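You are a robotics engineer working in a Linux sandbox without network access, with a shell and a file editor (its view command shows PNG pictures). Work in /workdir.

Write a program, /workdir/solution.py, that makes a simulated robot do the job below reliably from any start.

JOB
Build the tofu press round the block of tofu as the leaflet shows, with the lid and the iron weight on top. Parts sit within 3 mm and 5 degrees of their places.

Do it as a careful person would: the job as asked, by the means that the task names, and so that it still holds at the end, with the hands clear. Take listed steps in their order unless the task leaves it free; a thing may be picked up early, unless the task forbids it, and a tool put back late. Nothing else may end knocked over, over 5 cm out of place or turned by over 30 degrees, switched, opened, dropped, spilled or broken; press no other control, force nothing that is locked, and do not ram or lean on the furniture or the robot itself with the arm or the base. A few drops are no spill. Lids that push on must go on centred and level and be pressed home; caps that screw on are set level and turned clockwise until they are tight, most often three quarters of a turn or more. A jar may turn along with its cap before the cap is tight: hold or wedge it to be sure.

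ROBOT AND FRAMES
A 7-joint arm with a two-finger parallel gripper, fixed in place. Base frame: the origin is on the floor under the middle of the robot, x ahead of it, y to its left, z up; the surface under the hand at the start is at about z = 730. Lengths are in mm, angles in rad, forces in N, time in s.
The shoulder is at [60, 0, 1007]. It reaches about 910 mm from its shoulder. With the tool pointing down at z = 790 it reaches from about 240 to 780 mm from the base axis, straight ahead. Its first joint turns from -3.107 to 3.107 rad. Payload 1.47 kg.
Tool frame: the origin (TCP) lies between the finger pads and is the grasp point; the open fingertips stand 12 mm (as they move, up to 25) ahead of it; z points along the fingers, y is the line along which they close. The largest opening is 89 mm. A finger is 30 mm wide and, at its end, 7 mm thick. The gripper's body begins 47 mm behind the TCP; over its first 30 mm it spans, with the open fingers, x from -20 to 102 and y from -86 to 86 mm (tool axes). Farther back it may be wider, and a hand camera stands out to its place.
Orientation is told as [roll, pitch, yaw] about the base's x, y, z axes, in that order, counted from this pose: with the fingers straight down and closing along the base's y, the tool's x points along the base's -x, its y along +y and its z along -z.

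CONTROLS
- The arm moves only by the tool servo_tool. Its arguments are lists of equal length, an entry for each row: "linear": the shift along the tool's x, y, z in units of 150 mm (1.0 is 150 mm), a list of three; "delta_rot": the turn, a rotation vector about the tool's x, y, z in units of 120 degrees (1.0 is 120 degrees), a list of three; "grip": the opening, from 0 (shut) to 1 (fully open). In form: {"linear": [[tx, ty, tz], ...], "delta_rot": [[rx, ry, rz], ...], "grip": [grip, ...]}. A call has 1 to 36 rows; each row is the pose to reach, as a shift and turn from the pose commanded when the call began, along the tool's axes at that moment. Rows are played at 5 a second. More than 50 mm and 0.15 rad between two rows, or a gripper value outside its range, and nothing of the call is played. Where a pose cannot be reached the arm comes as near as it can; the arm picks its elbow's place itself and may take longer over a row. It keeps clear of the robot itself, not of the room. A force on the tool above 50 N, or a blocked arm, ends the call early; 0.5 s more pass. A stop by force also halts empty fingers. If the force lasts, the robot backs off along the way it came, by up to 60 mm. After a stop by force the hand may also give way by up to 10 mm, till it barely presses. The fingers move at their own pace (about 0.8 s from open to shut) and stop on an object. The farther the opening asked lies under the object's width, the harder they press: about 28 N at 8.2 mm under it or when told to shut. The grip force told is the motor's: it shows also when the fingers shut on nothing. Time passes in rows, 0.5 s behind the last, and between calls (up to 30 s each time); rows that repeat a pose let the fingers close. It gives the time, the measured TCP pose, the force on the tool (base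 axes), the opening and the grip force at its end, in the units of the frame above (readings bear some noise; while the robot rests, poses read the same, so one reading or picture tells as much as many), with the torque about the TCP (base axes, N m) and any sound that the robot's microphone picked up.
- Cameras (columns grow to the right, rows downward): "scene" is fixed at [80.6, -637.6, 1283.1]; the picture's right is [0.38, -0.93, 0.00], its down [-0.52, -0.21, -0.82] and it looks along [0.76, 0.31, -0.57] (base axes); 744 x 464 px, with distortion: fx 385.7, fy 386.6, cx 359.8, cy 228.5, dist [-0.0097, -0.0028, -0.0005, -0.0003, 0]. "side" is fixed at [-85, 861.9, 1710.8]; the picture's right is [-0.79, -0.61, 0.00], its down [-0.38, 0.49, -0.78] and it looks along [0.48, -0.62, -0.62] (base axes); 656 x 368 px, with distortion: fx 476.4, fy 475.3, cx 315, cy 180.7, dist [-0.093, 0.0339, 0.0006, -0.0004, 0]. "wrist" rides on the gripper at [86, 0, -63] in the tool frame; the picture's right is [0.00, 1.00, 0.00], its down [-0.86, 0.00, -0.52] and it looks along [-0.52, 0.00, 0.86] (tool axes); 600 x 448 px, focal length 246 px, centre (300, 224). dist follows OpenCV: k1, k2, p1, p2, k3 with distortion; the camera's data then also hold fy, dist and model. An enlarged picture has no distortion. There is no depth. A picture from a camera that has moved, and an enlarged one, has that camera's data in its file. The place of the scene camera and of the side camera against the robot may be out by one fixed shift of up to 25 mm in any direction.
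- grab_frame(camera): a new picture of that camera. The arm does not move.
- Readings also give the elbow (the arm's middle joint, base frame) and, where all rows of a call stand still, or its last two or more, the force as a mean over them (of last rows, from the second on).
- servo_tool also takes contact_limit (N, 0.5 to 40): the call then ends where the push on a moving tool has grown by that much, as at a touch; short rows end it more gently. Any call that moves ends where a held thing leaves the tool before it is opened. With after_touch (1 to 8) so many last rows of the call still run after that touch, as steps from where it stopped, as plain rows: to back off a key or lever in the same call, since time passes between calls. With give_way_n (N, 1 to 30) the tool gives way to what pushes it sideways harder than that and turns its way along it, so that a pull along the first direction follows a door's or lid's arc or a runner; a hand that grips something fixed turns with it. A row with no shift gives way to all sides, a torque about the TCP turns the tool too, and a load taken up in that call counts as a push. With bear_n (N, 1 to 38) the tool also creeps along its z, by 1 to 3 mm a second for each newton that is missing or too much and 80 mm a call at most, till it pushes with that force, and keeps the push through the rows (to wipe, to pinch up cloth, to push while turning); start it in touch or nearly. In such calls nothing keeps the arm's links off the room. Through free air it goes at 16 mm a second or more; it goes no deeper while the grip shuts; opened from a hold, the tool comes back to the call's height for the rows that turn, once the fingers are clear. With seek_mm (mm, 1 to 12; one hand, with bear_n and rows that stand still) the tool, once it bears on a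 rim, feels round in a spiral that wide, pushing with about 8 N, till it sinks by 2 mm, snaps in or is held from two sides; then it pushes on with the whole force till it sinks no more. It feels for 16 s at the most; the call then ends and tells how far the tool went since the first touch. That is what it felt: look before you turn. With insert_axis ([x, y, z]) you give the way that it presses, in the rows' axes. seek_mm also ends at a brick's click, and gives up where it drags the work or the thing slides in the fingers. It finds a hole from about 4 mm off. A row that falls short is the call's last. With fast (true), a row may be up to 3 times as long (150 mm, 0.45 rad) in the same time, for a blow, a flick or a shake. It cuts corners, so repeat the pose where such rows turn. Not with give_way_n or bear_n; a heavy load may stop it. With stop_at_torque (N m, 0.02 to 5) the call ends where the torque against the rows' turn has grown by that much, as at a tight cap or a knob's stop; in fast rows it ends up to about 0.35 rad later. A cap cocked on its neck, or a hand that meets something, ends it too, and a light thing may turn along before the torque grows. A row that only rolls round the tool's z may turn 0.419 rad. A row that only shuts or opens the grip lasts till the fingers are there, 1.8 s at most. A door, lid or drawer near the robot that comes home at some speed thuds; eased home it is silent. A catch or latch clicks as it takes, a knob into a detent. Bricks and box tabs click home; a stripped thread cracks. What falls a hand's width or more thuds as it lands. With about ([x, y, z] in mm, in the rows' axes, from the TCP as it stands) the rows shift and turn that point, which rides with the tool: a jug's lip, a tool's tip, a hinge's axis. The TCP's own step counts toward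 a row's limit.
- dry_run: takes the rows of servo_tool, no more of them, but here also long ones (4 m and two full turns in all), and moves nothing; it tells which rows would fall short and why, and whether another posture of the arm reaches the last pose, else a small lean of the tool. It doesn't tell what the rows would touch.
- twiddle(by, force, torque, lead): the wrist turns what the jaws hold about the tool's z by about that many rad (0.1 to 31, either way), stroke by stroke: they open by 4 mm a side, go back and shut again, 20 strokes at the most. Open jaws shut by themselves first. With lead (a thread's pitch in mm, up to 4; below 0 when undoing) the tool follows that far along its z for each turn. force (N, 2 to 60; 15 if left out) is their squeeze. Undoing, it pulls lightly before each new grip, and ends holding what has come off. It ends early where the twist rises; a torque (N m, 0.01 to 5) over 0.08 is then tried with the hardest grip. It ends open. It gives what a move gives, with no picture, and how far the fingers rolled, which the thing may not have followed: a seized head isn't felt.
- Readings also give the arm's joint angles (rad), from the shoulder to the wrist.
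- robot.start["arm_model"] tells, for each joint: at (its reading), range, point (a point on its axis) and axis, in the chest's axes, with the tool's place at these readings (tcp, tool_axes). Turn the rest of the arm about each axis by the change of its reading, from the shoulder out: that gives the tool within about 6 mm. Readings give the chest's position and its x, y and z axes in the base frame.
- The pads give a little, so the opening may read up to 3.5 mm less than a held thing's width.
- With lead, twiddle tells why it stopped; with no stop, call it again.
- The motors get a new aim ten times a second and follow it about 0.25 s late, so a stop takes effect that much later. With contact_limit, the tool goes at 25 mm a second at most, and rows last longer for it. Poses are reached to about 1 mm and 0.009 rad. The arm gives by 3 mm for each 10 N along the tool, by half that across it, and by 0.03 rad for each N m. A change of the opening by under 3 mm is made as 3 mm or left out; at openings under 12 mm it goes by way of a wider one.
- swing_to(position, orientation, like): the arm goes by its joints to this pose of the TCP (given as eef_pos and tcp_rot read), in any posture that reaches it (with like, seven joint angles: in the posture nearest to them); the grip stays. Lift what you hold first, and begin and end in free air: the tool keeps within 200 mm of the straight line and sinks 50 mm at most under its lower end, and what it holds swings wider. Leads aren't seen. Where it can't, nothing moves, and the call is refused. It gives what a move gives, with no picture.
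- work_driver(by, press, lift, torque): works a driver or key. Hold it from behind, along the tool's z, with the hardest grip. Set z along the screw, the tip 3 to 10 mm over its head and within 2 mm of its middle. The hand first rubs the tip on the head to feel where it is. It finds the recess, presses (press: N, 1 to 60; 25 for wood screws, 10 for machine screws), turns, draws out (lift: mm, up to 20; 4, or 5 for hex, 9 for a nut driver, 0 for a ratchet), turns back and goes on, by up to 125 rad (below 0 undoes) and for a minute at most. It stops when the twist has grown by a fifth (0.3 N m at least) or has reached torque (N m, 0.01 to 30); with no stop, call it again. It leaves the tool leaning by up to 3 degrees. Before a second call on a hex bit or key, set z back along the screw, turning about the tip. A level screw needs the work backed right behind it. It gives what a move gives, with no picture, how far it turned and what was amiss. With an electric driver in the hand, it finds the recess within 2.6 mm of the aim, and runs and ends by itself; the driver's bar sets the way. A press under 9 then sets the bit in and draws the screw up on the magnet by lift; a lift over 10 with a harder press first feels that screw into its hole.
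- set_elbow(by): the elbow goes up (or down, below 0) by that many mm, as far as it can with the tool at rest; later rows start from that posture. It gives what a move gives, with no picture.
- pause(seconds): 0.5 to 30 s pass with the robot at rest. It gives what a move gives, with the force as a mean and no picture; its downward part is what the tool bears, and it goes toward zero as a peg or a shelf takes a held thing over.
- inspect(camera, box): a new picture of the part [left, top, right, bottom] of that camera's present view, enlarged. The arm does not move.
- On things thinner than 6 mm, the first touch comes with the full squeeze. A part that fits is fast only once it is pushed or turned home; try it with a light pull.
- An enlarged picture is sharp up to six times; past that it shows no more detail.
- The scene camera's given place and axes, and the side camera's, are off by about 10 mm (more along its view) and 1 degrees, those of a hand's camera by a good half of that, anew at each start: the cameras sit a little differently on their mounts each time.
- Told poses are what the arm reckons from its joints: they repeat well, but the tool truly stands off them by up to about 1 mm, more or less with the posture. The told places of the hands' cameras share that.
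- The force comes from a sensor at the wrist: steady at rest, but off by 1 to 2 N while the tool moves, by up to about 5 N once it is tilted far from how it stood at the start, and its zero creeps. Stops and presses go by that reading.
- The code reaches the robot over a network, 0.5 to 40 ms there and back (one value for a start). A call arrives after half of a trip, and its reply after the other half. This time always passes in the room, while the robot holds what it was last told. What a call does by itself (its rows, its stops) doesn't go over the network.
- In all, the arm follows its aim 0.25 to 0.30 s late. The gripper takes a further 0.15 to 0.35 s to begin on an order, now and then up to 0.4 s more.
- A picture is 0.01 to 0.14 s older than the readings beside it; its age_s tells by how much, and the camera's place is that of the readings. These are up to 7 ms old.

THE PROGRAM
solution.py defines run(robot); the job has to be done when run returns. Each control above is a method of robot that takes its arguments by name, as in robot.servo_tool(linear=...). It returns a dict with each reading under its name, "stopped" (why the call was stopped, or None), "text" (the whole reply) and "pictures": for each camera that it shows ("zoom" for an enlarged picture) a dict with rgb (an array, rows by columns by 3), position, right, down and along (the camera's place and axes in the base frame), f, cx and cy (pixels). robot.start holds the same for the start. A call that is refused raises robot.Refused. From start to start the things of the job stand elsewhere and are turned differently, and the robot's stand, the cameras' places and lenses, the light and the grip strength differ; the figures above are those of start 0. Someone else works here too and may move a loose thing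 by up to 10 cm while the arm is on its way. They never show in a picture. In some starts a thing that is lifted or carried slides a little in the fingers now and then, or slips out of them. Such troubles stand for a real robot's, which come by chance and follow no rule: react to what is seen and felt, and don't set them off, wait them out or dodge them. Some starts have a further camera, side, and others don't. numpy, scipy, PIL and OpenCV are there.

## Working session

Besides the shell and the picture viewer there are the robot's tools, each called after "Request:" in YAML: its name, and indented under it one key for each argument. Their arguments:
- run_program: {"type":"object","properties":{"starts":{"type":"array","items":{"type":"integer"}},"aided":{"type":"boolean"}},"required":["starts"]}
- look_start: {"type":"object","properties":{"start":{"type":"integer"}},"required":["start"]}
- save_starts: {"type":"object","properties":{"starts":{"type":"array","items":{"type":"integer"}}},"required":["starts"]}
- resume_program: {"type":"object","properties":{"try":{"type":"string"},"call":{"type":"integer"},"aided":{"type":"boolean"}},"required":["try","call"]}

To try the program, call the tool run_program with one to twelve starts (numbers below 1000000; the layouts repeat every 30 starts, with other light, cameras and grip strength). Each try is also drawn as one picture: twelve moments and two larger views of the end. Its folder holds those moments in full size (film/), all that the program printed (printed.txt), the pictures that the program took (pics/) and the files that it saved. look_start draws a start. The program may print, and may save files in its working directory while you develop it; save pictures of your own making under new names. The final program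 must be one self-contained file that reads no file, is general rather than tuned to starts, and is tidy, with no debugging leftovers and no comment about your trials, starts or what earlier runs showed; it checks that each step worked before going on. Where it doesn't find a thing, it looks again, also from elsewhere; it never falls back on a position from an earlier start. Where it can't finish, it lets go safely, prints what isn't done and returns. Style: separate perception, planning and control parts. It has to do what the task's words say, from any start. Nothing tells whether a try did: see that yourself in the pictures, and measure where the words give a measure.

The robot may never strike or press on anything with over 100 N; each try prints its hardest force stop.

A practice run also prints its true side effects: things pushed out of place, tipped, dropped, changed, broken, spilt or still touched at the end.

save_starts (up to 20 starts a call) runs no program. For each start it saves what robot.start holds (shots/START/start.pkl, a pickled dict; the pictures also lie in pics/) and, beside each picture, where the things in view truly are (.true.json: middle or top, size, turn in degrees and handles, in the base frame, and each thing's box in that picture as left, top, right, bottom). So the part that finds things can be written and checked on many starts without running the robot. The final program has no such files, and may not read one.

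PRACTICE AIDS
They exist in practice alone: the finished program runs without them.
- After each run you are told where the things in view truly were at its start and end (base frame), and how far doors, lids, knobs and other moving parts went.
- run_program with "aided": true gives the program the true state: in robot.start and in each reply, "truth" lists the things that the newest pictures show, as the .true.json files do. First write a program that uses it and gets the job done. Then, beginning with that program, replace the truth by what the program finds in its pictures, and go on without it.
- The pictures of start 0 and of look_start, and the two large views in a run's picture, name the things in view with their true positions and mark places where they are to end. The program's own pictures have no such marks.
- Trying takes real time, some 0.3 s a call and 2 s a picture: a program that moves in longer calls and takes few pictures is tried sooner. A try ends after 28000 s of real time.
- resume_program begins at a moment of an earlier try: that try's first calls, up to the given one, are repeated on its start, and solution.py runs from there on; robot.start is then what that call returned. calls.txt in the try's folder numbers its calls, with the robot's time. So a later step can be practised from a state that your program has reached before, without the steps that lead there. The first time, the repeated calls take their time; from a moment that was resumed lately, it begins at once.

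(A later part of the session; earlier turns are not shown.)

```bash
cd /workdir && cat parts/30_fit.py parts/40_find.py
```

```text
# =============================================================================
# Perception: fitting part models to the edges in hand camera pictures
# =============================================================================

NOMINAL_MOUNT = rigid(rotation(Z * deg(90)) @ rotation(X * deg(-31.13)), (86.2, 0.0, -62.5))
FIXED = 1e-5


class View:
    """A picture of the hand camera with the tool pose that it was taken from."""

    def __init__(self, picture, opening):
        axes = np.array([picture[k] for k in ("right", "down", "along")]).T
        told = rigid(Rotation.from_matrix(axes).as_matrix(), picture["position"])
        self.tool = told @ inverse(NOMINAL_MOUNT)
        self.opening = opening
        self.f = picture["f"]
        self.centre = np.array([picture["cx"], picture["cy"]]) - 0.5
        self.rgb = np.asarray(picture["rgb"])
        self.size = np.array(self.rgb.shape[1::-1])
        self.blurs = {}

    def blurred(self, sigma):
        if sigma not in self.blurs:
            self.blurs[sigma] = cv2.GaussianBlur(self.rgb.astype(np.float32), (0, 0), sigma)
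        return self.blurs[sigma]

    def project(self, mount, points):
        """Pixels and depths of points of the base frame."""
        local = carry(inverse(self.tool @ mount), points)
        depth = np.maximum(local[..., 2], 1e-3)
        return local[..., :2] / depth[..., None] * self.f + self.centre, depth

    def inside(self, pixels, margin=2):
        return np.all((pixels >= margin) & (pixels <= self.size - 1 - margin), axis=-1)

    def colours(self, pixels, sigma):
        grid = np.clip(pixels, -10, 5000).astype(np.float32)
        return cv2.remap(self.blurred(sigma), grid[..., 0], grid[..., 1], cv2.INTER_LINEAR,
                         borderMode=cv2.BORDER_REPLICATE)


def hidden(points, eye, boxes):
    """Which points lie behind one of the boxes, as seen from the eye."""
    result = np.zeros(len(points), bool)
    for pose, half in boxes:
        local = (points - pose[:3, 3]) @ pose[:3, :3]
        ray = (eye - pose[:3, 3]) @ pose[:3, :3] - local
        ray[np.abs(ray) < 1e-9] = 1e-9
        a, b = (-half - local) / ray, (half - local) / ray
        enter, leave = np.minimum(a, b).max(1), np.maximum(a, b).min(1)
        result |= (enter < leave) & (leave > 0) & (enter < 1)
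    return result


class Edges:
    """The samples of a shape that show in a view, and the picture's edges near each."""

    STEPS = 14
    CHOICES = 3

    def __init__(self, view, mount, shape, pose, blockers):
        self.view = view
        eye = (view.tool @ mount)[:3, 3]
        point, tangent, first, second, bright = (shape.samples[:, i:i + 3] for i in range(0, 15, 3))
        radius, as_outline, as_crease, tone = shape.samples[:, 15:].T
        sight = unit(carry(inverse(pose), eye) - point)
        facing_a, facing_b = dots(first, sight), dots(second, sight)
        outline = (facing_a > 0) != (facing_b > 0)
        crease = np.minimum(facing_a, facing_b) > 0.08
        weight = outline * as_outline + crease * as_crease
        across = unit(np.cross(tangent, sight))
        across *= np.where(dots(across, first + second) < 0, -1, 1)[:, None]
        point = point + across * radius[:, None]
        bright = bright - across * (tone * (outline & ~bright.any(1)))[:, None]

        world = carry(pose, point)
        pixels, depth = view.project(mount, world)
        keep = (weight > 0) & (depth > 20) & view.inside(pixels, 4) & (np.abs(dots(tangent, sight)) < 0.97)
        boxes = shape.boxes(pose, -1.3) + finger_boxes(view.tool, view.opening, 2.0) + list(blockers)
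        keep[keep] = ~hidden(world[keep], eye, boxes)

        self.points, self.weight, self.pixels = point[keep], weight[keep], pixels[keep]
        self.scale = depth[keep] / view.f
        along = unit(view.project(mount, carry(pose, (point + 0.1 * tangent)[keep]))[0] - self.pixels)
        self.along, self.normal = along, along[:, ::-1] * (1, -1)
        lit = view.project(mount, carry(pose, (point + 0.1 * bright)[keep]))[0] - self.pixels
        self.polarity = np.sign(dots(lit, self.normal)) * bright[keep].any(1)

    def __len__(self):
        return len(self.points)

    def search(self, reach):
        """Finds the strongest picture edges within reach (mm) across each sample."""
        span = np.maximum(reach / self.scale, 4.0)
        pace = span / self.STEPS
        sigma = min((0.8, 1.3, 2.0, 3.0), key=lambda s: abs(s - np.median(pace)))
        ticks = np.arange(-self.STEPS - 1, self.STEPS + 2)
        line = self.pixels[:, None] + self.normal[:, None] * (pace[:, None] * ticks)[..., None]
        side = self.along[:, None] * 2.0 * sigma
        profile = sum(self.view.colours(line + side * k, sigma) for k in (-1, 0, 1)) / 3
        slope = np.gradient(profile, axis=1) * (2.5 * np.hypot(sigma, 0.7) / pace)[:, None, None]
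        contrast = np.linalg.norm(slope, axis=2) / (np.linalg.norm(profile, axis=2).mean(1, keepdims=True) + 25)
        wrong_way = slope[..., 0] * self.polarity[:, None] < 0
        contrast = np.where(wrong_way, 0.15 * contrast, contrast)
        before, here, after = contrast[:, :-2], contrast[:, 1:-1], contrast[:, 2:]
        peak = (here > before) & (here >= after) & self.view.inside(line[:, 1:-1])
        nudge = 0.5 * (before - after) / np.minimum(before - 2 * here + after, -1e-9)
        best = np.argsort(-here * peak, axis=1)[:, :self.CHOICES]
        strength = np.take_along_axis(here * peak, best, 1)
        self.offsets = np.take_along_axis(ticks[1:-1] + np.clip(nudge, -1, 1), best, 1) * pace[:, None]
        self.trust = strength ** 2 / (strength ** 2 + 0.06 ** 2) * np.sqrt(strength / (strength[:, :1] + 1e-9))

    def misses(self, mount, pose, tolerance):
        """For each sample, the distance (mm) to its likeliest edge and how well that fits."""
        moved = dots(self.view.project(mount, carry(pose, self.points))[0] - self.pixels, self.normal)
        miss = (self.offsets - moved[:, None]) * self.scale[:, None]
        spread = np.maximum(tolerance, 0.8 * self.scale)[:, None]
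        support = self.trust / (1 + (miss / spread) ** 2) ** 2
        best = np.argmax(support, axis=1)[:, None]
        return np.take_along_axis(miss, best, 1)[:, 0], np.take_along_axis(support, best, 1)[:, 0]

    def jacobian(self, mount, pose):
        """How the samples move across their edges (mm) with the part's and the mount's twist."""
        relative = inverse(self.view.tool @ mount) @ pose
        local = carry(relative, self.points)
        push = np.c_[self.normal, -dots(self.normal, local[:, :2]) / local[:, 2]]
        own = push @ relative[:3, :3]
        return np.c_[own, np.cross(self.points, own), -push, -np.cross(local, push)]


class Fit:
    """A fitted pose. Its score is the share of the visible edges that were found."""

    def __init__(self, pose, mount, score, seen):
        self.pose, self.mount, self.score, self.seen = pose, mount, score, seen


def fit_shape(shape, guess, views, mount, freedom, blockers=(), reaches=(6, 3, 1.5, 1.5),
              mount_freedom=(FIXED,) * 6, anchor=None):
    """Refines a pose, and the camera mount if that is free, until model and pictures agree.

    Freedoms are the standard deviations of the twists about the anchor (or the guess).
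    """
    stiffness = 1 / np.r_[freedom, mount_freedom] ** 2
    anchor = guess if anchor is None else anchor
    pose, first_mount, found = guess, mount, []
    for reach in reaches:
        found = [e for e in (Edges(v, mount, shape, pose, blockers) for v in views) if len(e) >= 6]
        if not found:
            return Fit(guess, first_mount, 0.0, 0.0)
        for edges in found:
            edges.search(reach)
        for tolerance in (0.7 * reach, 0.45 * reach, 0.3 * reach):
            strain = np.r_[untwist(inverse(anchor) @ pose), untwist(inverse(first_mount) @ mount)]
            normal, pull = np.diag(stiffness), -stiffness * strain
            for edges in found:
                miss, support = edges.misses(mount, pose, tolerance)
                noise = 0.2 ** 2 + (0.4 * edges.scale) ** 2 + (0.15 * tolerance) ** 2
                jacobian = edges.jacobian(mount, pose)
                weighted = jacobian.T * (0.25 * edges.weight * support / noise)
                normal += weighted @ jacobian
                pull += weighted @ miss
            step = np.linalg.solve(normal, pull)
            pose, mount = pose @ twist(step[:6]), mount @ twist(step[6:])
    seen = sum(e.weight.sum() for e in found)
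    score = sum(e.weight @ e.misses(mount, pose, 1.2)[1] for e in found) / seen
    return Fit(pose, mount, score, seen)


# =============================================================================
# Perception: searching the table for a part
# =============================================================================

WORK_AREA = ((220.0, 1000.0), (-620.0, 660.0))


class TableMap:
    """Edge directions of several views, laid onto level planes over the table."""

    CELL = 2.5
    DIRECTIONS = 24

    def __init__(self, views, mount, area=WORK_AREA):
        self.views, self.mount = views, mount
        self.xs, self.ys = (np.arange(low, high, self.CELL) for low, high in area)
        self.planes = {}

    def plane(self, z):
        """For each direction, how clearly the views show an edge that is brighter that way."""
        z = round(z)
        if z not in self.planes:
            grid = np.stack(np.meshgrid(self.xs, self.ys, [z], indexing="ij"), -1)[:, :, 0]
            total = np.zeros((self.DIRECTIONS,) + grid.shape[:2], np.float32)
            count = np.full(grid.shape[:2], 0.5, np.float32)
            for view in self.views:
                self.add_view(view, grid, total, count)
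            self.planes[z] = total / count
        return self.planes[z]

    def add_view(self, view, grid, total, count):
        pixels, depth = view.project(self.mount, grid)
        eye = (view.tool @ self.mount)[:3, 3]
        steep = unit(eye - grid)[..., 2]
        valid = view.inside(pixels, 3) & (depth > 40) & (steep > 0.45)
        coarse = grid[::4, ::4]
        covered = hidden(coarse.reshape(-1, 3), eye, finger_boxes(view.tool, view.opening, 3.0))
        valid &= ~np.kron(covered.reshape(coarse.shape[:2]), np.ones((4, 4), bool))[:len(self.xs), :len(self.ys)]
        if not valid.any():
            return
        sigma = 0.8 if np.median(depth[valid]) / view.f > 0.4 * self.CELL else 2.0
        image = np.log(view.colours(pixels, sigma) + 15)
        dx, dy = (cv2.Sobel(image, cv2.CV_32F, j, 1 - j, scale=0.25) for j in (0, 1))
        power = np.sum(dx ** 2 + dy ** 2, axis=2)
        weight = (valid * steep ** 2).astype(np.float32)
        strength = power / (power + 0.15 ** 2)
        angle = np.arctan2(dy @ np.float32([1, 0.3, 0]), dx @ np.float32([1, 0.3, 0]))
        bins = np.round(angle * self.DIRECTIONS / (2 * np.pi)).astype(int) % self.DIRECTIONS
        layers = np.zeros_like(total)
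        np.put_along_axis(layers, bins[None], (strength * valid)[None], 0)
        layers = np.maximum(layers, 0.8 * np.maximum(np.roll(layers, 1, 0), np.roll(layers, -1, 0)))
        for layer, sums in zip(layers, total):
            sums += cv2.GaussianBlur(cv2.dilate(layer, np.ones((2, 2))), (0, 0), 0.8) * weight
        count += weight

    def candidates(self, shape, rest, heights, sweep, count):
        """The best few poses of a shape that lies like `rest`, turned by up to `sweep`.

        Its level edges at the given heights (in its own frame) are matched.
        """
        point = carry(rest, shape.samples[:, :3])
        tangent, first, second, bright = (shape.samples[:, i:i + 3] @ rest[:3, :3].T for i in range(3, 15, 3))
        radius, tone = shape.samples[:, 15], shape.samples[:, 18]
        outward = unit((first + second) * (1, 1, 0))
        point = point + (outward + Z) * radius[:, None] * 0.8
        polar = bright.any(1) | (tone != 0)
        bright = np.where(bright.any(1)[:, None], bright, -outward * np.where(tone < 0, -1, 1)[:, None])
        nearest = np.argmin(np.abs(point[:, 2:] - rest[2, 3] - np.array(heights)), axis=1)
        z = rest[2, 3] + np.array(heights)[nearest]
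        usable = (np.abs(point[:, 2] - z) < 3) & (np.maximum(first[:, 2], second[:, 2]) > 0.5)
        usable &= np.hypot(bright[:, 0], bright[:, 1]) > 0.5
        cells = np.round(np.c_[point[:, :2] / 8, bright[:, :2]])[usable]
        chosen = np.flatnonzero(usable)[np.unique(cells, axis=0, return_index=True)[1]]

        extent = np.hypot(point[chosen, 0], point[chosen, 1]).max()
        pad = int(extent / self.CELL) + 2
        planes = {h: np.pad(self.plane(h), ((0, 0), (pad, pad), (pad, pad))) for h in set(z[chosen])}
        best = np.zeros((len(self.xs), len(self.ys)), np.float32)
        best_yaw = np.zeros_like(best)
        for yaw in np.linspace(0, sweep, max(1, int(sweep * extent / 5)), endpoint=False):
            spin = rotation(Z * yaw)
            steps = np.round(point[chosen] @ spin.T / self.CELL).astype(int) + pad
            facing = (np.arctan2(bright[chosen, 1], bright[chosen, 0]) + yaw) * self.DIRECTIONS / (2 * np.pi)
            score = np.zeros_like(best)
            for (i, j, _), k, n in zip(steps, np.round(facing).astype(int), chosen):
                for flip in (0,) if polar[n] else (0, self.DIRECTIONS // 2):
                    score += planes[z[n]][(k + flip) % self.DIRECTIONS, i:i + len(self.xs), j:j + len(self.ys)]
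            best_yaw[score > best] = yaw
            best = np.maximum(best, score)
        peaks = np.argwhere((best == ndimage.maximum_filter(best, 13)) & (best > 0))
        peaks = sorted(map(tuple, peaks), key=lambda p: -best[p])[:count]
        return [(best[i, j] / len(chosen), level(self.xs[i], self.ys[j], 0, best_yaw[i, j]) @ rest) for i, j in peaks]


def surface_colour(points, views, mount, blockers=()):
    """The median colour at some points: log brightness, redness and blueness."""
    seen = []
    for view in views:
        pixels, depth = view.project(mount, points)
        boxes = finger_boxes(view.tool, view.opening, 3.0) + list(blockers)
        free = view.inside(pixels) & (depth > 20) & ~hidden(points, (view.tool @ mount)[:3, 3], boxes)
        if free.any():
            seen.append(view.colours(pixels[None, free], 0.8)[0])
    if not seen:
        return None
    red, green, blue = np.log(np.vstack(seen) + 4).T
    return np.median([green, red - green, blue - green], axis=1)
```

```bash
cd /workdir && cat parts/45_scene.py parts/50_kin.py
```

```text
# =============================================================================
# Perception: what is where
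# =============================================================================

ON_TABLE = (12, 12, 1.0, FIXED, FIXED, 0.15)
LOOSE = (12, 12, 8, 0.1, 0.1, 0.15)
WIDE_REACHES = (10, 6, 3, 1.5, 1.5)
SLIPS = [(sink, swing) for swing in (0, -7, 7) for sink in (0, 4, 9)]


class Part:
    """A part of the press: where it is, and the places on the slab that it may take."""

    def __init__(self, shape, places):
        self.shape, self.places = shape, places
        self.name = shape.name
        self.pose = None
        self.place = None


def looks_right(shape, colour):
    """Whether a colour, taken against the slab's grey, can be that of the part."""
    bright, red, blue = colour
    if shape is RING:
        return bright < -0.5
    if shape is TOFU:
        return bright > 0.45 and red < 0.12 or bright > -0.4 and -0.03 < red < 0.11 and -0.23 < blue < -0.035
    return bright > -0.9 and red > 0.0 and red - blue > 0.2


def face_points(shape, pose):
    """Points spread over the part's upper face."""
    up = np.argmax(np.abs(pose[2, :3]))
    spread = [np.linspace(-0.33, 0.33, 4) if k != up else [0.5 * np.sign(pose[2, up])] for k in range(3)]
    return carry(pose, np.array(list(itertools.product(*spread))) * shape.size - Z * shape.size[2] / 2)


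class Scene:
    def __init__(self):
        self.mount = NOMINAL_MOUNT
        self.table = TABLE_Z
        self.slab = self.rack = self.leaflet = self.grey = None
        self.survey = []
        wall, lid = LONG.size[2] - GROOVE_DEPTH, TOFU_HEIGHT + LID_THICKNESS
        self.tofu = Part(TOFU, [shift(z=TOFU_HEIGHT)])
        grooves = [shift(0, s * GROOVE_Y, wall) for s in (-1, 1)]
        slots = [level(s * SLOT_X, 0, wall, deg(90)) for s in (-1, 1)]
        self.boards = [Part(LONG, grooves), Part(LONG, grooves), Part(SHORT, slots), Part(SHORT, slots)]
        self.lid = Part(LID, [shift(z=lid)])
        self.ring = Part(RING, [shift(z=lid + RING_HEIGHT)])
        self.parts = [self.tofu, *self.boards, self.lid, self.ring]

    def placed(self):
        return [part for part in self.parts if part.place is not None]

    def free_places(self, part):
        taken = [other.place for other in self.placed()]
        return [place for place in part.places if not any(place is t for t in taken)]

    def set_slab(self, pose):
        """The parts that are built in move with the slab."""
        for part in self.placed():
            part.pose = pose @ inverse(self.slab) @ part.pose
        self.slab = pose

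    def boxes(self, without=(), grow=0.0):
        """Everything known that stands on the table."""
        things = [(SLAB, self.slab), (RACK, self.rack)] + [(p.shape, p.pose) for p in self.parts if p not in without]
        boxes = [b for shape, pose in things if pose is not None and shape not in without
                 for b in shape.boxes(pose, grow)]
        if self.leaflet is not None:
            sheet = self.leaflet @ rigid(np.c_[X, np.cross(LEAFLET_UP, X), LEAFLET_UP])
            boxes.append((sheet @ shift(0, 20, 150), np.array([210, 22, 150]) + grow))
        return boxes

    def track(self, part, views, freedom=LOOSE, reaches=WIDE_REACHES):
        """Fits a part near where it was last seen."""
        return fit_shape(part.shape, part.pose, views, self.mount, freedom, self.boxes([part], 1.5), reaches)

    def track_held(self, part, view, freedom):
        """Fits a part in the fingers, also where it has slid or swung. Tofu is as narrow as the grip."""
        shape = make_tofu(view.opening) if part.shape is TOFU else part.shape
        pads = view.tool @ shift(z=fingertip(view.opening) - 10)
        best = None
        for sink, swing in SLIPS:
            guess = raised(pads @ turn(Y, deg(swing)) @ inverse(pads) @ part.pose, -sink)
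            fit = fit_shape(shape, guess, [view], self.mount, freedom, (), (6, 3, 1.5, 1.5))
            if best is None or fit.score > best.score + 0.02:
                best = fit
            if best.score > 0.85:
                break
        return best

    def track_press(self, views, freedom=ON_TABLE, reaches=WIDE_REACHES):
        """Fits the slab together with the parts that are built in."""
        members = [(SLAB, np.eye(4))] + [(part.shape, inverse(self.slab) @ part.pose) for part in self.placed()]
        return fit_shape(joined("press", SLAB.size, members), self.slab, views, self.mount, freedom,
                         self.boxes([SLAB, *self.placed()], 2.0), reaches)

    def search(self, table_map, shape, rest, heights, sweep, freedom=ON_TABLE, without=(), count=5):
        """Fits of the likeliest places of a shape, the best first."""
        blockers = self.boxes([shape, *without], 1.5)
        fits = []
        for _, guess in table_map.candidates(shape, shift(z=self.table) @ rest, heights, sweep, count):
            fit = fit_shape(shape, guess, table_map.views, self.mount, freedom, blockers, (8, 4, 2))
            if fit.seen > 15:
                fits.append(fit)
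        return sorted(fits, key=lambda fit: -fit.score)

    def find_slab(self, views):
        """Tries the views one by one, since they only agree once the camera is calibrated."""
        fits = [fit for view in views
                for fit in self.search(TableMap([view], self.mount), SLAB, shift(z=SLAB_HEIGHT), [0], np.pi,
                                       (12, 12, 12, 0.02, 0.02, 0.15), self.placed(), count=2) if fit.seen > 100]
        best = max(fits, key=lambda fit: fit.score * min(fit.seen, 250), default=None)
        if best is None or best.score < 0.36:
            return False
        self.set_slab(level(*best.pose[:3, 3], yaw_of(best.pose)))
        return True

    def calibrate(self, views):
        """Finds how the hand camera sits on its mount, and the table's height, from views of the slab."""
        guess = level(*self.slab[:2, 3], TABLE_Z + SLAB_HEIGHT, yaw_of(self.slab))
        fit = fit_shape(SLAB, guess, views, NOMINAL_MOUNT, (20, 20, 5, FIXED, FIXED, 0.1), (),
                        (24, 18, 12, 8, 5, 3, 1.5, 1.5), (5, 5, 5, 0.01, 0.01, 0.01))
        if fit.score < 0.55:
            return False
        self.slab, self.mount, self.table = fit.pose, fit.mount, fit.pose[2, 3] - SLAB_HEIGHT
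        middle = np.array([(x, y, 0) for x in range(-45, 46, 15) for y in (-18, -8, 8, 18)])
        self.grey = surface_colour(carry(self.slab, middle), views, self.mount)
        return True

    def find_leaflet(self, table_map):
        fits = self.search(table_map, LEAFLET, np.eye(4), [2], 2 * np.pi, count=3)
        if fits and fits[0].score > 0.4:
            self.leaflet = fits[0].pose
        return self.leaflet is not None

    def find_rack(self, table_map):
        fits = self.search(table_map, FULL_RACK, shift(z=RACK.size[2]), [58, 66], 2 * np.pi,
                           without=[RACK, *self.boards], count=3)
        if not fits or fits[0].score < 0.5:
            return False
        self.rack = fits[0].pose
        for board, (_, place) in zip(self.boards, RACK_PLACES[::-1]):
            board.pose = self.rack @ place
        return True

    def find_part(self, part, table_map):
        shape = part.shape
        lift = 4 if shape is TOFU else 0
        fits = self.search(table_map, shape, shift(z=shape.size[2] + lift), [0], 0 if shape is RING else np.pi,
                           LOOSE if shape is TOFU else ON_TABLE, [part], count=8)
        for fit in fits:
            colour = surface_colour(face_points(shape, fit.pose), table_map.views, self.mount, self.boxes([part]))
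            if fit.score > 0.42 and colour is not None and looks_right(shape, colour - self.grey):
                part.pose = fit.pose
                return True
        return False

    def is_bare(self, points):
        """Whether the survey shows nothing but the green table top at these points."""
        for point in points:
            colour = surface_colour(point[None], self.survey, self.mount, self.boxes(grow=3))
            if colour is None or max((colour - self.grey)[1:]) > -0.06:
                return False
        return True


# =============================================================================
# Planning: reach, paths and view points
# =============================================================================

MAX_WRIST_TURN = 2.7


class Kinematics:
    """What the arm can reach with its elbow up, from the arm model of the start."""

    def __init__(self, start):
        model = start["arm_model"]
        points, axes = np.array(model["point"]), np.array(model["axis"])
        self.shoulder = points[1] + start["chest position"]
        self.upper = np.linalg.norm(points[3] - points[1])
        self.fore = np.linalg.norm(points[5] - points[3])
        to_tcp = np.array(model["tcp"]) - points[5]
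        self.hand = to_tcp @ axes[6]
        self.offset = np.linalg.norm(to_tcp - self.hand * axes[6])

    def wrist(self, tool):
        """The wrist's centre from the shoulder, and the outward direction across the tool."""
        flange = tool[:3, 3] - self.hand * tool[:3, 2] - self.shoulder
        outward = unit(flange - (flange @ tool[:3, 2]) * tool[:3, 2])
        return flange - self.offset * outward, outward

    def spare_reach(self, tool):
        stretch = np.linalg.norm(self.wrist(tool)[0])
        return min(self.upper + self.fore - stretch, stretch - 200.0)

    def wrist_turn(self, tool):
        """The last joint's angle: 0 with the hand camera on the far side."""
        outward = self.wrist(tool)[1]
        return np.arctan2(np.cross(outward, tool[:3, 0]) @ tool[:3, 2], outward @ tool[:3, 0])

    def reaches(self, tool, margin=4.0):
        return self.spare_reach(tool) >= margin and abs(self.wrist_turn(tool)) <= MAX_WRIST_TURN

    def posture(self, tool):
        """Rough joint angles of the plain, elbow-up posture."""
        centre = self.wrist(tool)[0]
        return [float(np.arctan2(centre[1], centre[0])), 0.0, 0.0, 1.8, 0.0, 1.4, float(self.wrist_turn(tool))]

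    def path(self, start, end, step=30.0, held=np.eye(4)):
        """Poses from start to end, turning the way round that the last joint allows.

        The frame `held`, fixed to the tool, goes straight and only turns about
        the vertical, apart from the difference between its two tilts.
        """
        a, b = start @ held, end @ held
        relative = Rotation.from_matrix(b[:3, :3] @ a[:3, :3].T)
        quaternion = relative.as_quat()
        yaw = wrap(2 * np.arctan2(quaternion[2], quaternion[3]))
        lean = rotvec(rotation(-Z * yaw) @ relative.as_matrix())
        azimuth = wrap(np.arctan2(end[1, 3], end[0, 3]) - np.arctan2(start[1, 3], start[0, 3]))
        wanted = azimuth - (self.wrist_turn(end) - self.wrist_turn(start))
        if abs(wanted - yaw) > np.pi + 0.5:
            yaw += 2 * np.pi * np.sign(wanted - yaw)
        angle = np.hypot(yaw, np.linalg.norm(lean))
        travel = np.linalg.norm(b[:3, 3] - a[:3, 3]) + angle * np.linalg.norm(held[:3, 3])
        count = int(max(travel / step, angle / 0.11)) + 3
        shares = np.cumsum(np.minimum(np.minimum(np.arange(count), np.arange(count)[::-1]) + 1.0, 2.0))
        back = inverse(held)
        return [rigid(rotation(Z * yaw * s) @ rotation(lean * s) @ a[:3, :3], a[:3, 3] + s * (b - a)[:3, 3]) @ back
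                for s in shares / shares[-1]]


def tool_pose(place, yaw, pitch=0.0):
    """Fingers down, turned by yaw; a positive pitch swings the camera's view toward straight down."""
    return rigid(rotation(Z * yaw) @ TOOL_DOWN @ rotation(Y * pitch), place)


def view_pose(point, yaw, pitch, distance, off_axis=0.25):
    """The tool pose that shows a point in the part of the picture that the fingers leave free."""
    pose = tool_pose(NONE, yaw, pitch)
    seen = carry(NOMINAL_MOUNT, distance * np.array([0, -np.sin(off_axis), np.cos(off_axis)]))
    pose[:3, 3] = point - pose[:3, :3] @ seen
    return pose
```

```bash
cd /workdir && cat parts/60_plan.py parts/70_arm.py
```

```text
# =============================================================================
# Planning: clearance, routes and grasps
# =============================================================================


def box_points(low, high, spacing):
    """Points on the faces of a box."""
    axes = [np.linspace(a, b, int(np.ceil((b - a) / spacing)) + 1) for a, b in zip(low, high)]
    grid = np.stack(np.meshgrid(*axes), -1).reshape(-1, 3)
    return grid[np.any(np.isclose(grid, low) | np.isclose(grid, high), axis=1)]


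def solid_points(boxes, spacing):
    return np.vstack([carry(pose, box_points(-half, half, spacing)) for pose, half in boxes])


HAND_BODY = np.vstack([box_points((-20, -86, -77), (20, 86, -47), 18), box_points((20, -45, -90), (105, 45, -47), 18),
                       box_points((-55, -60, -170), (60, 60, -77), 25), box_points((-50, -50, -300), (50, 50, -170), 35)])


def hand_points(opening):
    return np.vstack([solid_points(finger_boxes(np.eye(4), opening), 10), HAND_BODY])


def clearance(points, boxes, table):
    """The least distance of the points from the boxes and the table; below zero where they collide."""
    least = points[:, 2].min() - table
    low, high = points.min(0), points.max(0)
    for pose, half in boxes:
        if np.linalg.norm(np.clip(pose[:3, 3], low, high) - pose[:3, 3]) - np.linalg.norm(half) < least:
            beyond = np.abs((points - pose[:3, 3]) @ pose[:3, :3]) - half
            least = min(least, (np.linalg.norm(np.maximum(beyond, 0), axis=1) + np.minimum(beyond.max(1), 0)).min())
    return least


class Handling:
    """How a kind of part is gripped and put in."""

    def __init__(self, width, opening, squeeze, top, depth, offsets, spins, max_pitch, hovers, push, in_hand):
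        self.width, self.opening, self.squeeze = width, opening, squeeze
        self.top, self.depth, self.offsets, self.spins, self.max_pitch = top, depth, offsets, spins, max_pitch
        self.hovers, self.push, self.in_hand = hovers, push, in_hand


TWO_WAYS, ALL_ROUND = deg([0, 180]), deg(np.arange(0, 360, 15))
BOARD_IN_HAND = (6, 0.7, 4, 0.006, 0.08, 0.006)
HANDLING = {
    TOFU: Handling(56, FULL_OPENING, 5.5, 0, 34, (0, -10, 10), TWO_WAYS, 35, (12,), 2.0, (6, 1, 5, 0.03, 0.1, 0.02)),
    LONG: Handling(9, 30, 9.0, 0, 17, (0, -15, 15, -30, 30), TWO_WAYS, 40, (70, 14), 10.0, BOARD_IN_HAND),
    SHORT: Handling(9, 30, 9.0, 0, 17, (0,), TWO_WAYS, 40, (80, 41), 10.0, BOARD_IN_HAND),
    LID: Handling(18, 50, 18.0, PEG_HEIGHT, 32, (0,), ALL_ROUND, 25, (32,), 2.0, (4, 4, 5, 0.05, 0.05, 0.1)),
    RING: Handling(56, FULL_OPENING, 56.0, 0, 16, (0,), ALL_ROUND, 40, (68,), 3.0, (4, 4, 4, 0.05, 0.05, FIXED)),
}


def grasp_pose(handling, spin, pitch, offset):
    """The tool in the part's frame. Its lowest finger corner stays near the handling's depth."""
    tip, slope = fingertip(handling.width), abs(np.sin(pitch))
    depth = handling.depth + 4 * slope
    pad = np.array([-0.4 * 15 * np.sin(pitch), 0, tip - 0.45 * depth])
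    pose = tool_pose(NONE, spin, pitch)
    pose[:3, 3] = X * offset - pose[:3, :3] @ pad
    pose[2, 3] = handling.top - depth + tip * np.cos(pitch) + 15 * slope
    return pose


def raised(pose, height):
    return shift(z=height) @ pose


def backed(tool, distance):
    return tool @ shift(z=-distance)


class Plan:
    def __init__(self, grasp, place=None, spin=0.0):
        self.grasp, self.place, self.spin = grasp, place, spin


class Planner:
    def __init__(self, scene, kinematics):
        self.scene, self.kinematics = scene, kinematics

    def room(self, points, poses, without=()):
        cloud = np.vstack([carry(pose, points) for pose in poses])
        return clearance(cloud, self.scene.boxes(without), self.scene.table)

    def pulled_in(self, tool, margin=8.0):
        """The pose, moved toward the robot as far as its reach calls for."""
        inward = unit((self.kinematics.shoulder - tool[:3, 3]) * (1, 1, 0))
        for distance in range(0, 300, 2):
            pose = shift(*inward * distance) @ tool
            if self.kinematics.spare_reach(pose) >= margin:
                return pose
        return tool

    def rise(self, tool, height, step=12.0):
        """A path straight up, which bends toward the robot only where its reach ends."""
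        heights = np.linspace(0, height, int(height / step) + 2)[1:]
        return [self.pulled_in(raised(tool, h), 2.5) for h in heights]

    def route(self, start, end, opening, part=None, step=30.0):
        """A path for the hand, and the part that it holds, that is within reach and keeps clear."""
        points, held = hand_points(opening), np.eye(4)
        if part is not None:
            held = inverse(start) @ part.pose
            points = np.vstack([points, solid_points(part.shape.boxes(held), 15)])
        needed = min(15.0, *(self.room(points, [pose], [part]) - 2 for pose in (start, end)))
        reach = min(3.0, *(self.kinematics.spare_reach(pose) - 0.5 for pose in (start, end)))
        best = None
        for rise, radius in ((None, None), (0, None), (0, 620), (40, 620), (40, 520), (100, 520), (180, 450)):
            stops = [start, end]
            if rise is not None:
                top = max(start[2, 3], end[2, 3]) + rise
                middle = [self.pulled_in(self.at_radius(raised(p, top - p[2, 3]), radius)) for p in stops]
                stops = [start, *middle, end]
            path = [pose for a, b in zip(stops, stops[1:]) if gap(a, b)[0] > 1 or b is end
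                    for pose in self.kinematics.path(a, b, step, held)]
            short = max(0, reach - min(map(self.kinematics.spare_reach, path)))
            short += 100 * max(0, max(abs(self.kinematics.wrist_turn(p)) for p in path[1:]) - 2.95)
            short += max(0, needed - min(self.room(points, path[i:i + 3], [part]) for i in range(0, len(path), 3)))
            if best is None or short < best[0]:
                best = short, path
            if short == 0:
                break
        return best[1]

    @staticmethod
    def at_radius(tool, radius):
        distance = np.hypot(*tool[:2, 3])
        if radius is None or distance <= radius:
            return tool
        return shift(*tool[:2, 3] * (radius / distance - 1)) @ tool

    def strain(self, tools, points, without):
        """The cost of a set of tool poses; infinite if one is out of reach or collides."""
        spare = min(map(self.kinematics.spare_reach, tools))
        wrist = max(abs(self.kinematics.wrist_turn(tool)) for tool in tools)
        if spare < 3 or wrist > MAX_WRIST_TURN:
            return np.inf
        room = self.room(points, tools, without)
        if room < 1.5:
            return np.inf
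        return 0.6 * max(0, 18 - spare) + 8 * max(0, wrist - 2.0) + 0.8 * max(0, 15 - room) + 3 * max(0, 4 - room)

    def pick_strain(self, part, tool):
        points = hand_points(HANDLING[part.shape].opening)
        return self.strain([tool, raised(tool, 18), backed(tool, 25), backed(tool, 55)], points, [part])

    def goal(self, part, place, spin):
        return self.scene.slab @ place @ turn(Z, spin)

    def best_place(self, part, grasp):
        """The cheapest (cost, place, spin) for a part that is held like this."""
        handling = HANDLING[part.shape]
        points = hand_points(handling.width + 12)
        spins = ALL_ROUND[::2] if part.shape is RING else TWO_WAYS
        best = np.inf, None, 0.0
        for place, spin in itertools.product(self.scene.free_places(part), spins):
            tool = self.goal(part, place, spin) @ grasp
            cost = self.strain([tool, raised(tool, handling.hovers[0] + 10)], points, [part])
            cost += 0.5 * abs(self.kinematics.wrist_turn(tool)) - 0.01 * np.hypot(*tool[:2, 3]) + 8
            if cost < best[0]:
                best = cost, place, spin
        return best

    def plan(self, part):
        """The best grasp with which the part can go straight to its place, or None."""
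        handling = HANDLING[part.shape]
        options = []
        for pitch in range(-10, handling.max_pitch + 1, 5):
            for spin, offset in itertools.product(handling.spins, handling.offsets):
                grasp = grasp_pose(handling, spin, deg(pitch), offset)
                if self.kinematics.reaches(part.pose @ grasp, 3):
                    bias = 0.4 * abs(pitch) - 0.3 * min(pitch, 0) + 0.25 * abs(offset)
                    options.append((bias + 0.5 * abs(self.kinematics.wrist_turn(part.pose @ grasp)), grasp))
        best = np.inf, None
        for cost, grasp in sorted(options, key=lambda option: option[0]):
            if cost < best[0]:
                cost += self.pick_strain(part, part.pose @ grasp)
            if cost < best[0]:
                extra, place, spin = self.best_place(part, grasp)
                if cost + extra < best[0]:
                    best = cost + extra, Plan(grasp, place, spin)
        return best[1]


# =============================================================================
# Control: the arm, the gripper and the hand camera
# =============================================================================

MAX_ROWS = 36
GRIP_STEP, SOFT_GRIP = 3.05, 3.9


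class Trouble(Exception):
    """A step did not work out."""


class Arm:
    def __init__(self, robot):
        self.robot = robot
        self.kinematics = Kinematics(robot.start)
        self.reading = robot.start
        self.opening = FULL_OPENING
        self.offsets = []
        self.pictured = None
        self.first_view = self.note(View(robot.start["pictures"]["wrist"], self.width))
        self.aim = self.pose

    @property
    def width(self):
        return self.reading["width"]

    @property
    def force(self):
        return np.array(self.reading["ft_force"])

    @property
    def pose(self):
        """The tool's pose, on the scale of the hand camera's told places, which are the finer ones."""
        if self.pictured is not None:
            return self.pictured
        offset, pose = np.mean(self.offsets[-12:], axis=0), self.told_pose()
        return rigid(rotation(offset[3:]) @ pose[:3, :3], pose[:3, 3] + offset[:3])

    def told_pose(self):
        turned = Rotation.from_euler("xyz", self.reading["tcp_rot"]).as_matrix()
        return rigid(turned @ TOOL_DOWN, self.reading["eef_pos"])

    def note(self, view):
        if self.pictured is None:
            told = self.told_pose()
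            self.offsets.append(np.r_[(view.tool - told)[:3, 3], rotvec(view.tool[:3, :3] @ told[:3, :3].T)])
        self.pictured = view.tool
        return view

    def take(self, reading, aim):
        """Keeps track of the commanded pose, from which the rows of the next call count."""
        self.reading, self.pictured = reading, None
        distance, angle = gap(aim, self.pose)
        if reading["stopped"] or distance > 3.5 or angle > 0.02:
            self.aim = self.pose
        elif gap(aim, self.aim)[0] > 10:
            self.aim = aim @ twist(0.25 * untwist(inverse(aim) @ self.pose))
        else:
            self.aim = aim
        return reading["stopped"]

    def picture(self, box=None):
        if box is None:
            picture = self.robot.grab_frame(camera="wrist")["pictures"]["wrist"]
        else:
            picture = self.robot.inspect(camera="wrist", box=[int(b) for b in box])["pictures"]["zoom"]
        return self.note(View(picture, self.width))

    def close_up(self, points, mount, margin=12.0):
        """An enlarged picture of these points, and of a margin (mm) round them."""
        lens = self.first_view
        pixels, depth = lens.project(mount, carry(lens.tool @ inverse(self.pose), points))
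        rim = (margin * lens.f / np.maximum(depth, 30))[:, None]
        low = np.clip((pixels - rim).min(0), 0, lens.size - 80)
        high = np.clip((pixels + rim).max(0), low + 75, lens.size)
        return self.picture(np.r_[low, high])

    def play(self, poses, **options):
        """Plays one call of rows. Returns why it was stopped, or None."""
        steps = np.array([untwist(inverse(self.aim) @ pose) for pose in poses])
        reading = self.robot.servo_tool(
            linear=(steps[:, :3] / 150).tolist(), delta_rot=(steps[:, 3:] / deg(120)).tolist(),
            grip=[float(np.clip(self.opening / FULL_OPENING, 0, 1))] * len(poses), **options)
        return self.take(reading, poses[-1])

    def follow(self, poses, **options):
        """Plays a path in as few calls as the limits of a call allow."""
        while poses:
            count = 1
            while count < min(len(poses), MAX_ROWS) and gap(self.aim, poses[count])[1] < 2.8:
                count += 1
            stopped = self.play(poses[:count], **options)
            if stopped:
                return stopped
            poses = poses[count:]
        return None

    def lower(self, sideways, depth, limit, step=0.8):
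        """Goes to a place just beside, then slowly straight down until a touch. The tool does not turn."""
        top = rigid(self.aim[:3, :3], self.pose[:3, 3] + sideways)
        count = int(np.clip(depth / step, 3, MAX_ROWS - 1))
        return self.play([raised(top, -depth * i / count) for i in range(count + 1)], contact_limit=limit)

    def swing(self, target):
        angles = Rotation.from_matrix(target[:3, :3] @ TOOL_DOWN).as_euler("xyz")
        reading = self.robot.swing_to(position=target[:3, 3].tolist(), orientation=angles.tolist(),
                                      like=self.kinematics.posture(target))
        return self.take(reading, target)

    def grip(self, opening):
        self.opening = opening
        return self.play([self.aim] * 2)

    def grip_softly(self, opening):
        """Shuts step by step until a soft thing is held, well below the force that dents it."""
        for step in range(3):
            if self.grip(opening - GRIP_STEP * step):
                self.grip(self.opening)
            if self.reading["grasp_force"] >= SOFT_GRIP:
                break
```

```bash
cd /workdir && cat parts/80_job.py dev/hook.py dev/t11.py
```

```text
# =============================================================================
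# The job
# =============================================================================

SURVEY = ((-30, 90), (-330, 90), (-250, 270), (30, 270), (330, 270), (250, 90))
SLAB_VIEWS = ((90, -25), (180, 0), (270, -25), (270, 30))
LOOKING_OPENING = 14.0
CARRY_HEIGHT = 118.0
IN_PLACE = (3, 3, 2, 0.006, 0.006, 0.03)
NEAR_REACHES = (5, 3, 1.5, 1.5)


def corners(shape, pose):
    return solid_points(shape.boxes(pose), 1000)


class Job:
    def __init__(self, robot):
        self.arm = Arm(robot)
        self.scene = Scene()
        self.planner = Planner(self.scene, self.arm.kinematics)
        self.held = self.grasp = None

    # ---- moving

    def moved(self, stopped):
        if self.held is not None:
            self.held.pose = self.arm.pose @ inverse(self.grasp)
        return stopped

    def follow(self, path, **options):
        stopped = self.moved(self.arm.follow(path, **options))
        if stopped:
            raise Trouble(f"a move was stopped: {stopped}")

    def go(self, target):
        self.follow(self.planner.route(self.arm.aim, target, self.arm.opening, self.held))

    # ---- looking

    def look(self, shape, pose, margin=12.0):
        return self.arm.close_up(corners(shape, pose), self.scene.mount, margin)

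    def survey(self):
        scene, arm = self.scene, self.arm
        arm.opening = LOOKING_OPENING
        self.follow(self.planner.rise(arm.aim, max(1100 - arm.pose[2, 3], 1), 30))
        scene.survey = []
        for y, yaw in SURVEY:
            pose = tool_pose((540, y, 1100), deg(yaw))
            if scene.survey:
                self.go(pose)
            else:
                arm.swing(pose)
            scene.survey.append(arm.picture())

    def calibrate(self):
        scene = self.scene
        if not scene.find_slab(scene.survey):
            raise Trouble("the slab was not found")
        views = []
        for yaw, pitch in SLAB_VIEWS:
            self.go(self.planner.pulled_in(view_pose(scene.slab[:3, 3], deg(yaw), deg(pitch), 290)))
            views.append(self.look(SLAB, scene.slab, 25))
        if not scene.calibrate(views):
            raise Trouble("the hand camera could not be calibrated")

    def find_all(self):
        scene = self.scene
        table_map = TableMap(scene.survey, scene.mount)
        scene.find_leaflet(table_map)
        if not scene.find_rack(table_map):
            raise Trouble("the rack was not found")
        for part in (scene.tofu, scene.lid, scene.ring):
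            if not scene.find_part(part, table_map):
                raise Trouble(f"the {part.name} was not found")

    def refind(self, part):
        fit = self.scene.track(part, [self.look(part.shape, part.pose, 20)])
        if fit.score < 0.45:
            raise Trouble(f"the {part.name} is not where it was")
        part.pose = fit.pose

    def sight_held(self):
        part = self.held
        view = self.look(part.shape, part.pose)
        fit = self.scene.track_held(part, view, HANDLING[part.shape].in_hand)
        part.pose, self.grasp = fit.pose, inverse(fit.pose) @ view.tool

    def sight_press(self):
        scene = self.scene
        fit = scene.track_press([self.look(SLAB, scene.slab)], IN_PLACE, NEAR_REACHES)
        scene.set_slab(level(*fit.pose[:3, 3], yaw_of(fit.pose)))

    # ---- handling

    def take(self, part, plan):
        arm, handling = self.arm, HANDLING[part.shape]
        arm.opening = handling.opening
        for distance in (120, 50):
            self.go(self.planner.pulled_in(backed(part.pose @ plan.grasp, distance), 3))
            self.refind(part)
        self.follow(arm.kinematics.path(arm.aim, part.pose @ plan.grasp, 5), contact_limit=6)
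        (arm.grip_softly if part.shape is TOFU else arm.grip)(handling.width - handling.squeeze)
        if abs(arm.width - handling.width) > 12:
            raise Trouble(f"the {part.name} is not between the fingers")
        self.held, self.grasp = part, inverse(part.pose) @ arm.pose
        lowest = corners(part.shape, part.pose)[:, 2].min()
        self.follow(self.planner.rise(arm.aim, self.scene.table + CARRY_HEIGHT - lowest))
        self.sight_held()

    def put(self, part, plan):
        arm, handling = self.arm, HANDLING[part.shape]
        foot = -Z * (35 if part.shape is SHORT else part.shape.size[2])

        def above(height):
            return raised(self.planner.goal(part, plan.place, plan.spin), height)

        self.go(self.planner.pulled_in(above(handling.hovers[0] + 25) @ self.grasp, 3))
        for height in handling.hovers:
            for attempt in range(3):
                self.follow(arm.kinematics.path(arm.aim, above(height) @ self.grasp, 4), contact_limit=4.0)
                self.sight_held()
                self.sight_press()
                distance, angle = gap(part.pose, above(height))
                if distance < 2.0 and angle < 0.01:
                    break
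        miss = carry(above(0), foot) - carry(part.pose, foot)
        self.moved(arm.lower(miss * (1, 1, 0), 2.5 - miss[2], handling.push))
        arm.grip(handling.width + 12)
        self.held = None
        part.place = plan.place
        part.pose = self.planner.goal(part, plan.place, plan.spin)
        self.follow(self.planner.rise(arm.aim, 70))
        self.refind(part)

    def build(self):
        self.survey()
        self.calibrate()
        self.find_all()
        scene = self.scene
        for part in [scene.tofu, scene.boards[1], scene.boards[0], scene.boards[3], scene.boards[2], scene.lid, scene.ring]:
            for attempt in range(3):
                plan = self.planner.plan(part)
                if plan is None:
                    raise Trouble(f"the {part.name} is out of reach")
                before = part.pose
                try:
                    self.take(part, plan)
                    self.put(part, plan)
                    break
                except Trouble:
                    if self.held is not None and self.arm.width > 3:
                        raise
                    self.held = None
                    part.pose = before
                    self.follow(self.planner.rise(self.arm.aim, 40))
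                    self.arm.grip(14)
                    views = []
                    for yaw in (90, 180, 270):
                        self.go(self.planner.pulled_in(view_pose(part.pose[:3, 3], deg(yaw), 0, 330)))
                        views.append(self.arm.picture())
                    if part in scene.boards:
                        fit = scene.track(part, views)
                        if fit.score < 0.5:
                            raise
                        part.pose = fit.pose
                    elif not scene.find_part(part, TableMap(views, scene.mount)):
                        raise
            else:
                raise Trouble("tries")


def run(robot):
    job = Job(robot)
    try:
        job.build()
    except Trouble as trouble:
        print("Not done:", trouble)


# ---- development only
import pickle,time,traceback,sys
np.set_printoptions(precision=2,suppress=True,linewidth=220)
_LOG=[];_PICS=[];_FITS=[]
def L(*a): _LOG.append(' '.join(str(x) for x in a))
def show(T): return '[%.2f %.2f %.2f] yaw %.2f tilt %.2f'%(*T[:3,3],np.degrees(yaw_of(T)),np.degrees(tilt_of(T)))
def tw(T):
    s=untwist(T);return '(%.2f %.2f %.2f | %.2f %.2f %.2f)'%(*s[:3],*np.degrees(s[3:]))
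class Rec:
    def __init__(s,robot): s.r=robot;s.start=robot.start;s.Refused=robot.Refused;s.n=0;s.width=robot.start['width'];s.truth=None;s.known={}
    def __getattr__(s,name):
        def f(**kw):
            r=getattr(s.r,name)(**kw);s.n+=1;s.width=r.get('width',s.width)
            if name in('servo_tool','swing_to','pause'):
                t=r['text'];snd=[l for l in t.split('\n') if 'sound' in l.lower() or 'heard' in l.lower()]
                L('   #%d %s rows %d %s t%.1f pos %s F %s w %.1f gf %.1f %s %s'%(s.n,name[:5],len(kw.get('grip',[])),{k:v for k,v in kw.items() if k not in('linear','delta_rot','grip','position','orientation','like')} or '',r['time_s'],np.array(r['eef_pos']),np.array(r['ft_force']),r['width'],r['grasp_force'],r['stopped'] or '',snd or ''))
            for p in (r.get('pictures') or {}).values():
                q={k:v for k,v in p.items() if k!='rgb'};q['png']=cv2.imencode('.png',p['rgb'])[1]
                _PICS.append(dict(tag='',n=s.n,pic=q,width=s.width,zoom=name=='inspect',truth=r.get('truth')));s.truth=r.get('truth')
            if name in('grab_frame','inspect'):
                for t in r.get('truth') or []:
                    k=s.known.setdefault(t['name'],[])
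                    if k and min(np.linalg.norm(np.array(t['centre'])-c) for c in k)>6: L('   TRUTH',t['name'],t['centre'],t.get('yaw'),'tilt',t.get('tilt'))
                    k.append(t['centre'])
            return r
        return f
_vi=View.__init__
def _v(self,p,o): _vi(self,p,o);self.idx=len(_PICS)-1
View.__init__=_v
_fs=fit_shape
def fit_shape(shape,guess,views,mount,freedom,blockers=(),*a,**k):
    f=_fs(shape,guess,views,mount,freedom,blockers,*a,**k)
    who=sys._getframe(1).f_code.co_name
    _FITS.append(dict(name=shape.name,samples=shape.samples if shape.name in('press','rack') else None,solids=shape.solids,guess=guess,pose=f.pose,mount=f.mount,views=[v.idx for v in views],blockers=list(blockers),freedom=freedom,score=f.score,who=who,a=a,k=k))
    if who=='track_held' and getattr(_fs,'last',0)==views[0].idx and f.score<=_fs.best+.02: return f
    _fs.last=views[0].idx;_fs.best=f.score
    if who!='search' or f.score>.4:
        tr=''
        for t in (_PICS[views[-1].idx]['truth'] or []) if len(views)<3 else []:
            if (shape.name.split()[0] in t['name'] and 'plate' not in t['name'] or shape.name=='press' and 'slab' in t['name']) and np.hypot(*(np.array(t['centre'][:2])-f.pose[:2,3]))<25: tr='true %s %s top %s'%(t['centre'],t.get('yaw'),t['foot_top_z'][1])
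        L('  fit%d %s %s sc %.2f n %.0f %s d %s %s'%(len(_FITS)-1,who,shape.name,f.score,f.seen,show(f.pose),tw(inverse(guess)@f.pose),tr))
    return f
def _wrap(name):
    g=getattr(Job,name)
    def h(self,*a,**k):
        L('>',name,*[x.name for x in a if isinstance(x,Part)],*[('grasp '+tw(x.grasp@rigid(TOOL_DOWN))) for x in a if isinstance(x,Plan)])
        try: return g(self,*a,**k)
        except Trouble as e: L('! Trouble in',name,e);raise
    setattr(Job,name,h)
for _n in [n for n in vars(Job) if not n.startswith('_') and callable(vars(Job)[n]) and n not in('moved','follow','go','look','sight_held','sight_press','refind','build','holding','check_grip')]: _wrap(_n)
_play=Arm.play
def _p(self,poses,*a,**k):
    r=_play(self,poses,*a,**k);_LOG[-1]+=' err '+tw(inverse(poses[-1])@self.pose);return r
Arm.play=_p
_run=run
def run(robot):
    t0=time.time()
    try: _run(Rec(robot))
    except Exception: L(traceback.format_exc());print(traceback.format_exc()[-600:])
    finally:
        L('real',time.time()-t0);open('log.txt','w').write('\n'.join(_LOG));pickle.dump(dict(pics=_PICS,fits=_FITS),open('log.pkl','wb'))
        print(*[l[:110] for l in _LOG if l.startswith('!')][:6],sep='\n')
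exec(open('/workdir/dev/lib.py').read())
from scipy.optimize import least_squares
sets=[]
for r in sorted(glob.glob('runs/00[45]_*'))+sorted(glob.glob('runs/007_*')+glob.glob('runs/01[145]_*')):
    r=r[5:]
    if r<'006':
        L=load(r);S=[l['view'] for l in L if l['tag']=='survey'];C=[l['view'] for l in L if l['tag']=='slab'][-4:];T=truths(L)
    else:
        L,F=load2(r);S=[l['view'] for l in L[:6]];C=[l['view'] for l in L[6:10]];T=truths(L)
    t=truepose(T['grooved'][0])
    sc=Scene();ok=sc.find_slab(S);g=level(*sc.slab[:2,3],756,yaw_of(sc.slab))
    singles=[]
    for v in C:
        area=[(c-45,c+45) for c in g[:2,3]]
        f=sc.search(TableMap([v],sc.mount,[(c-160,c+160) for c in g[:2,3]]),SLAB,shift(z=26),[0],np.pi,(12,12,12,.03,.03,.15),count=1)[0]
        f=fit_shape(SLAB,f.pose,[v],sc.mount,(12,12,12,.03,.03,.15),(),(4,2,1.5))
        p=f.pose if f.pose[:3,0]@g[:3,0]>0 else f.pose@turn(Z,np.pi)
        singles.append((v,p,f.score))
    pts=np.array([(x,y,0) for x in(-80,80) for y in(-40,40)])
    def res(x):
        M=NOMINAL_MOUNT@twist(x[:6]);P=g@level(*x[6:])
        return np.r_[np.concatenate([(v.project(M,carry(P,pts))[0]-v.project(NOMINAL_MOUNT,carry(p,pts))[0]).ravel()*290/v.f/.4 for v,p,_ in singles]),x/[6,6,6,.008,.008,.008,20,20,3,.1]]
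    o=least_squares(res,np.zeros(10),x_scale='jac');M=NOMINAL_MOUNT@twist(o.x[:6]);P=g@level(*o.x[6:])
    f=fit_shape(SLAB,P,C+S,M,(20,20,3,FIXED,FIXED,.1),(),(3,2,1.5,1.5),(5,5,5,.01,.01,.01))
    k=[1,1,1,57.3,57.3,57.3]
    d=lambda P:np.r_[(P-t)[:3,3],np.degrees(wrap(2*(yaw_of(P)-yaw_of(t))))/2].round(1)
    print(r,[round(s[2],2) for s in singles],'rms %.2f'%(o.fun[:-10].std()*.4),(o.x[:6]*k).round(1),d(P),'| %.2f'%f.score,(untwist(inverse(NOMINAL_MOUNT)@f.mount)*k).round(1),d(f.pose))
    if r in('015_start4','005_start7'): edge_stats(SLAB,f.pose,C,f.mount)
```

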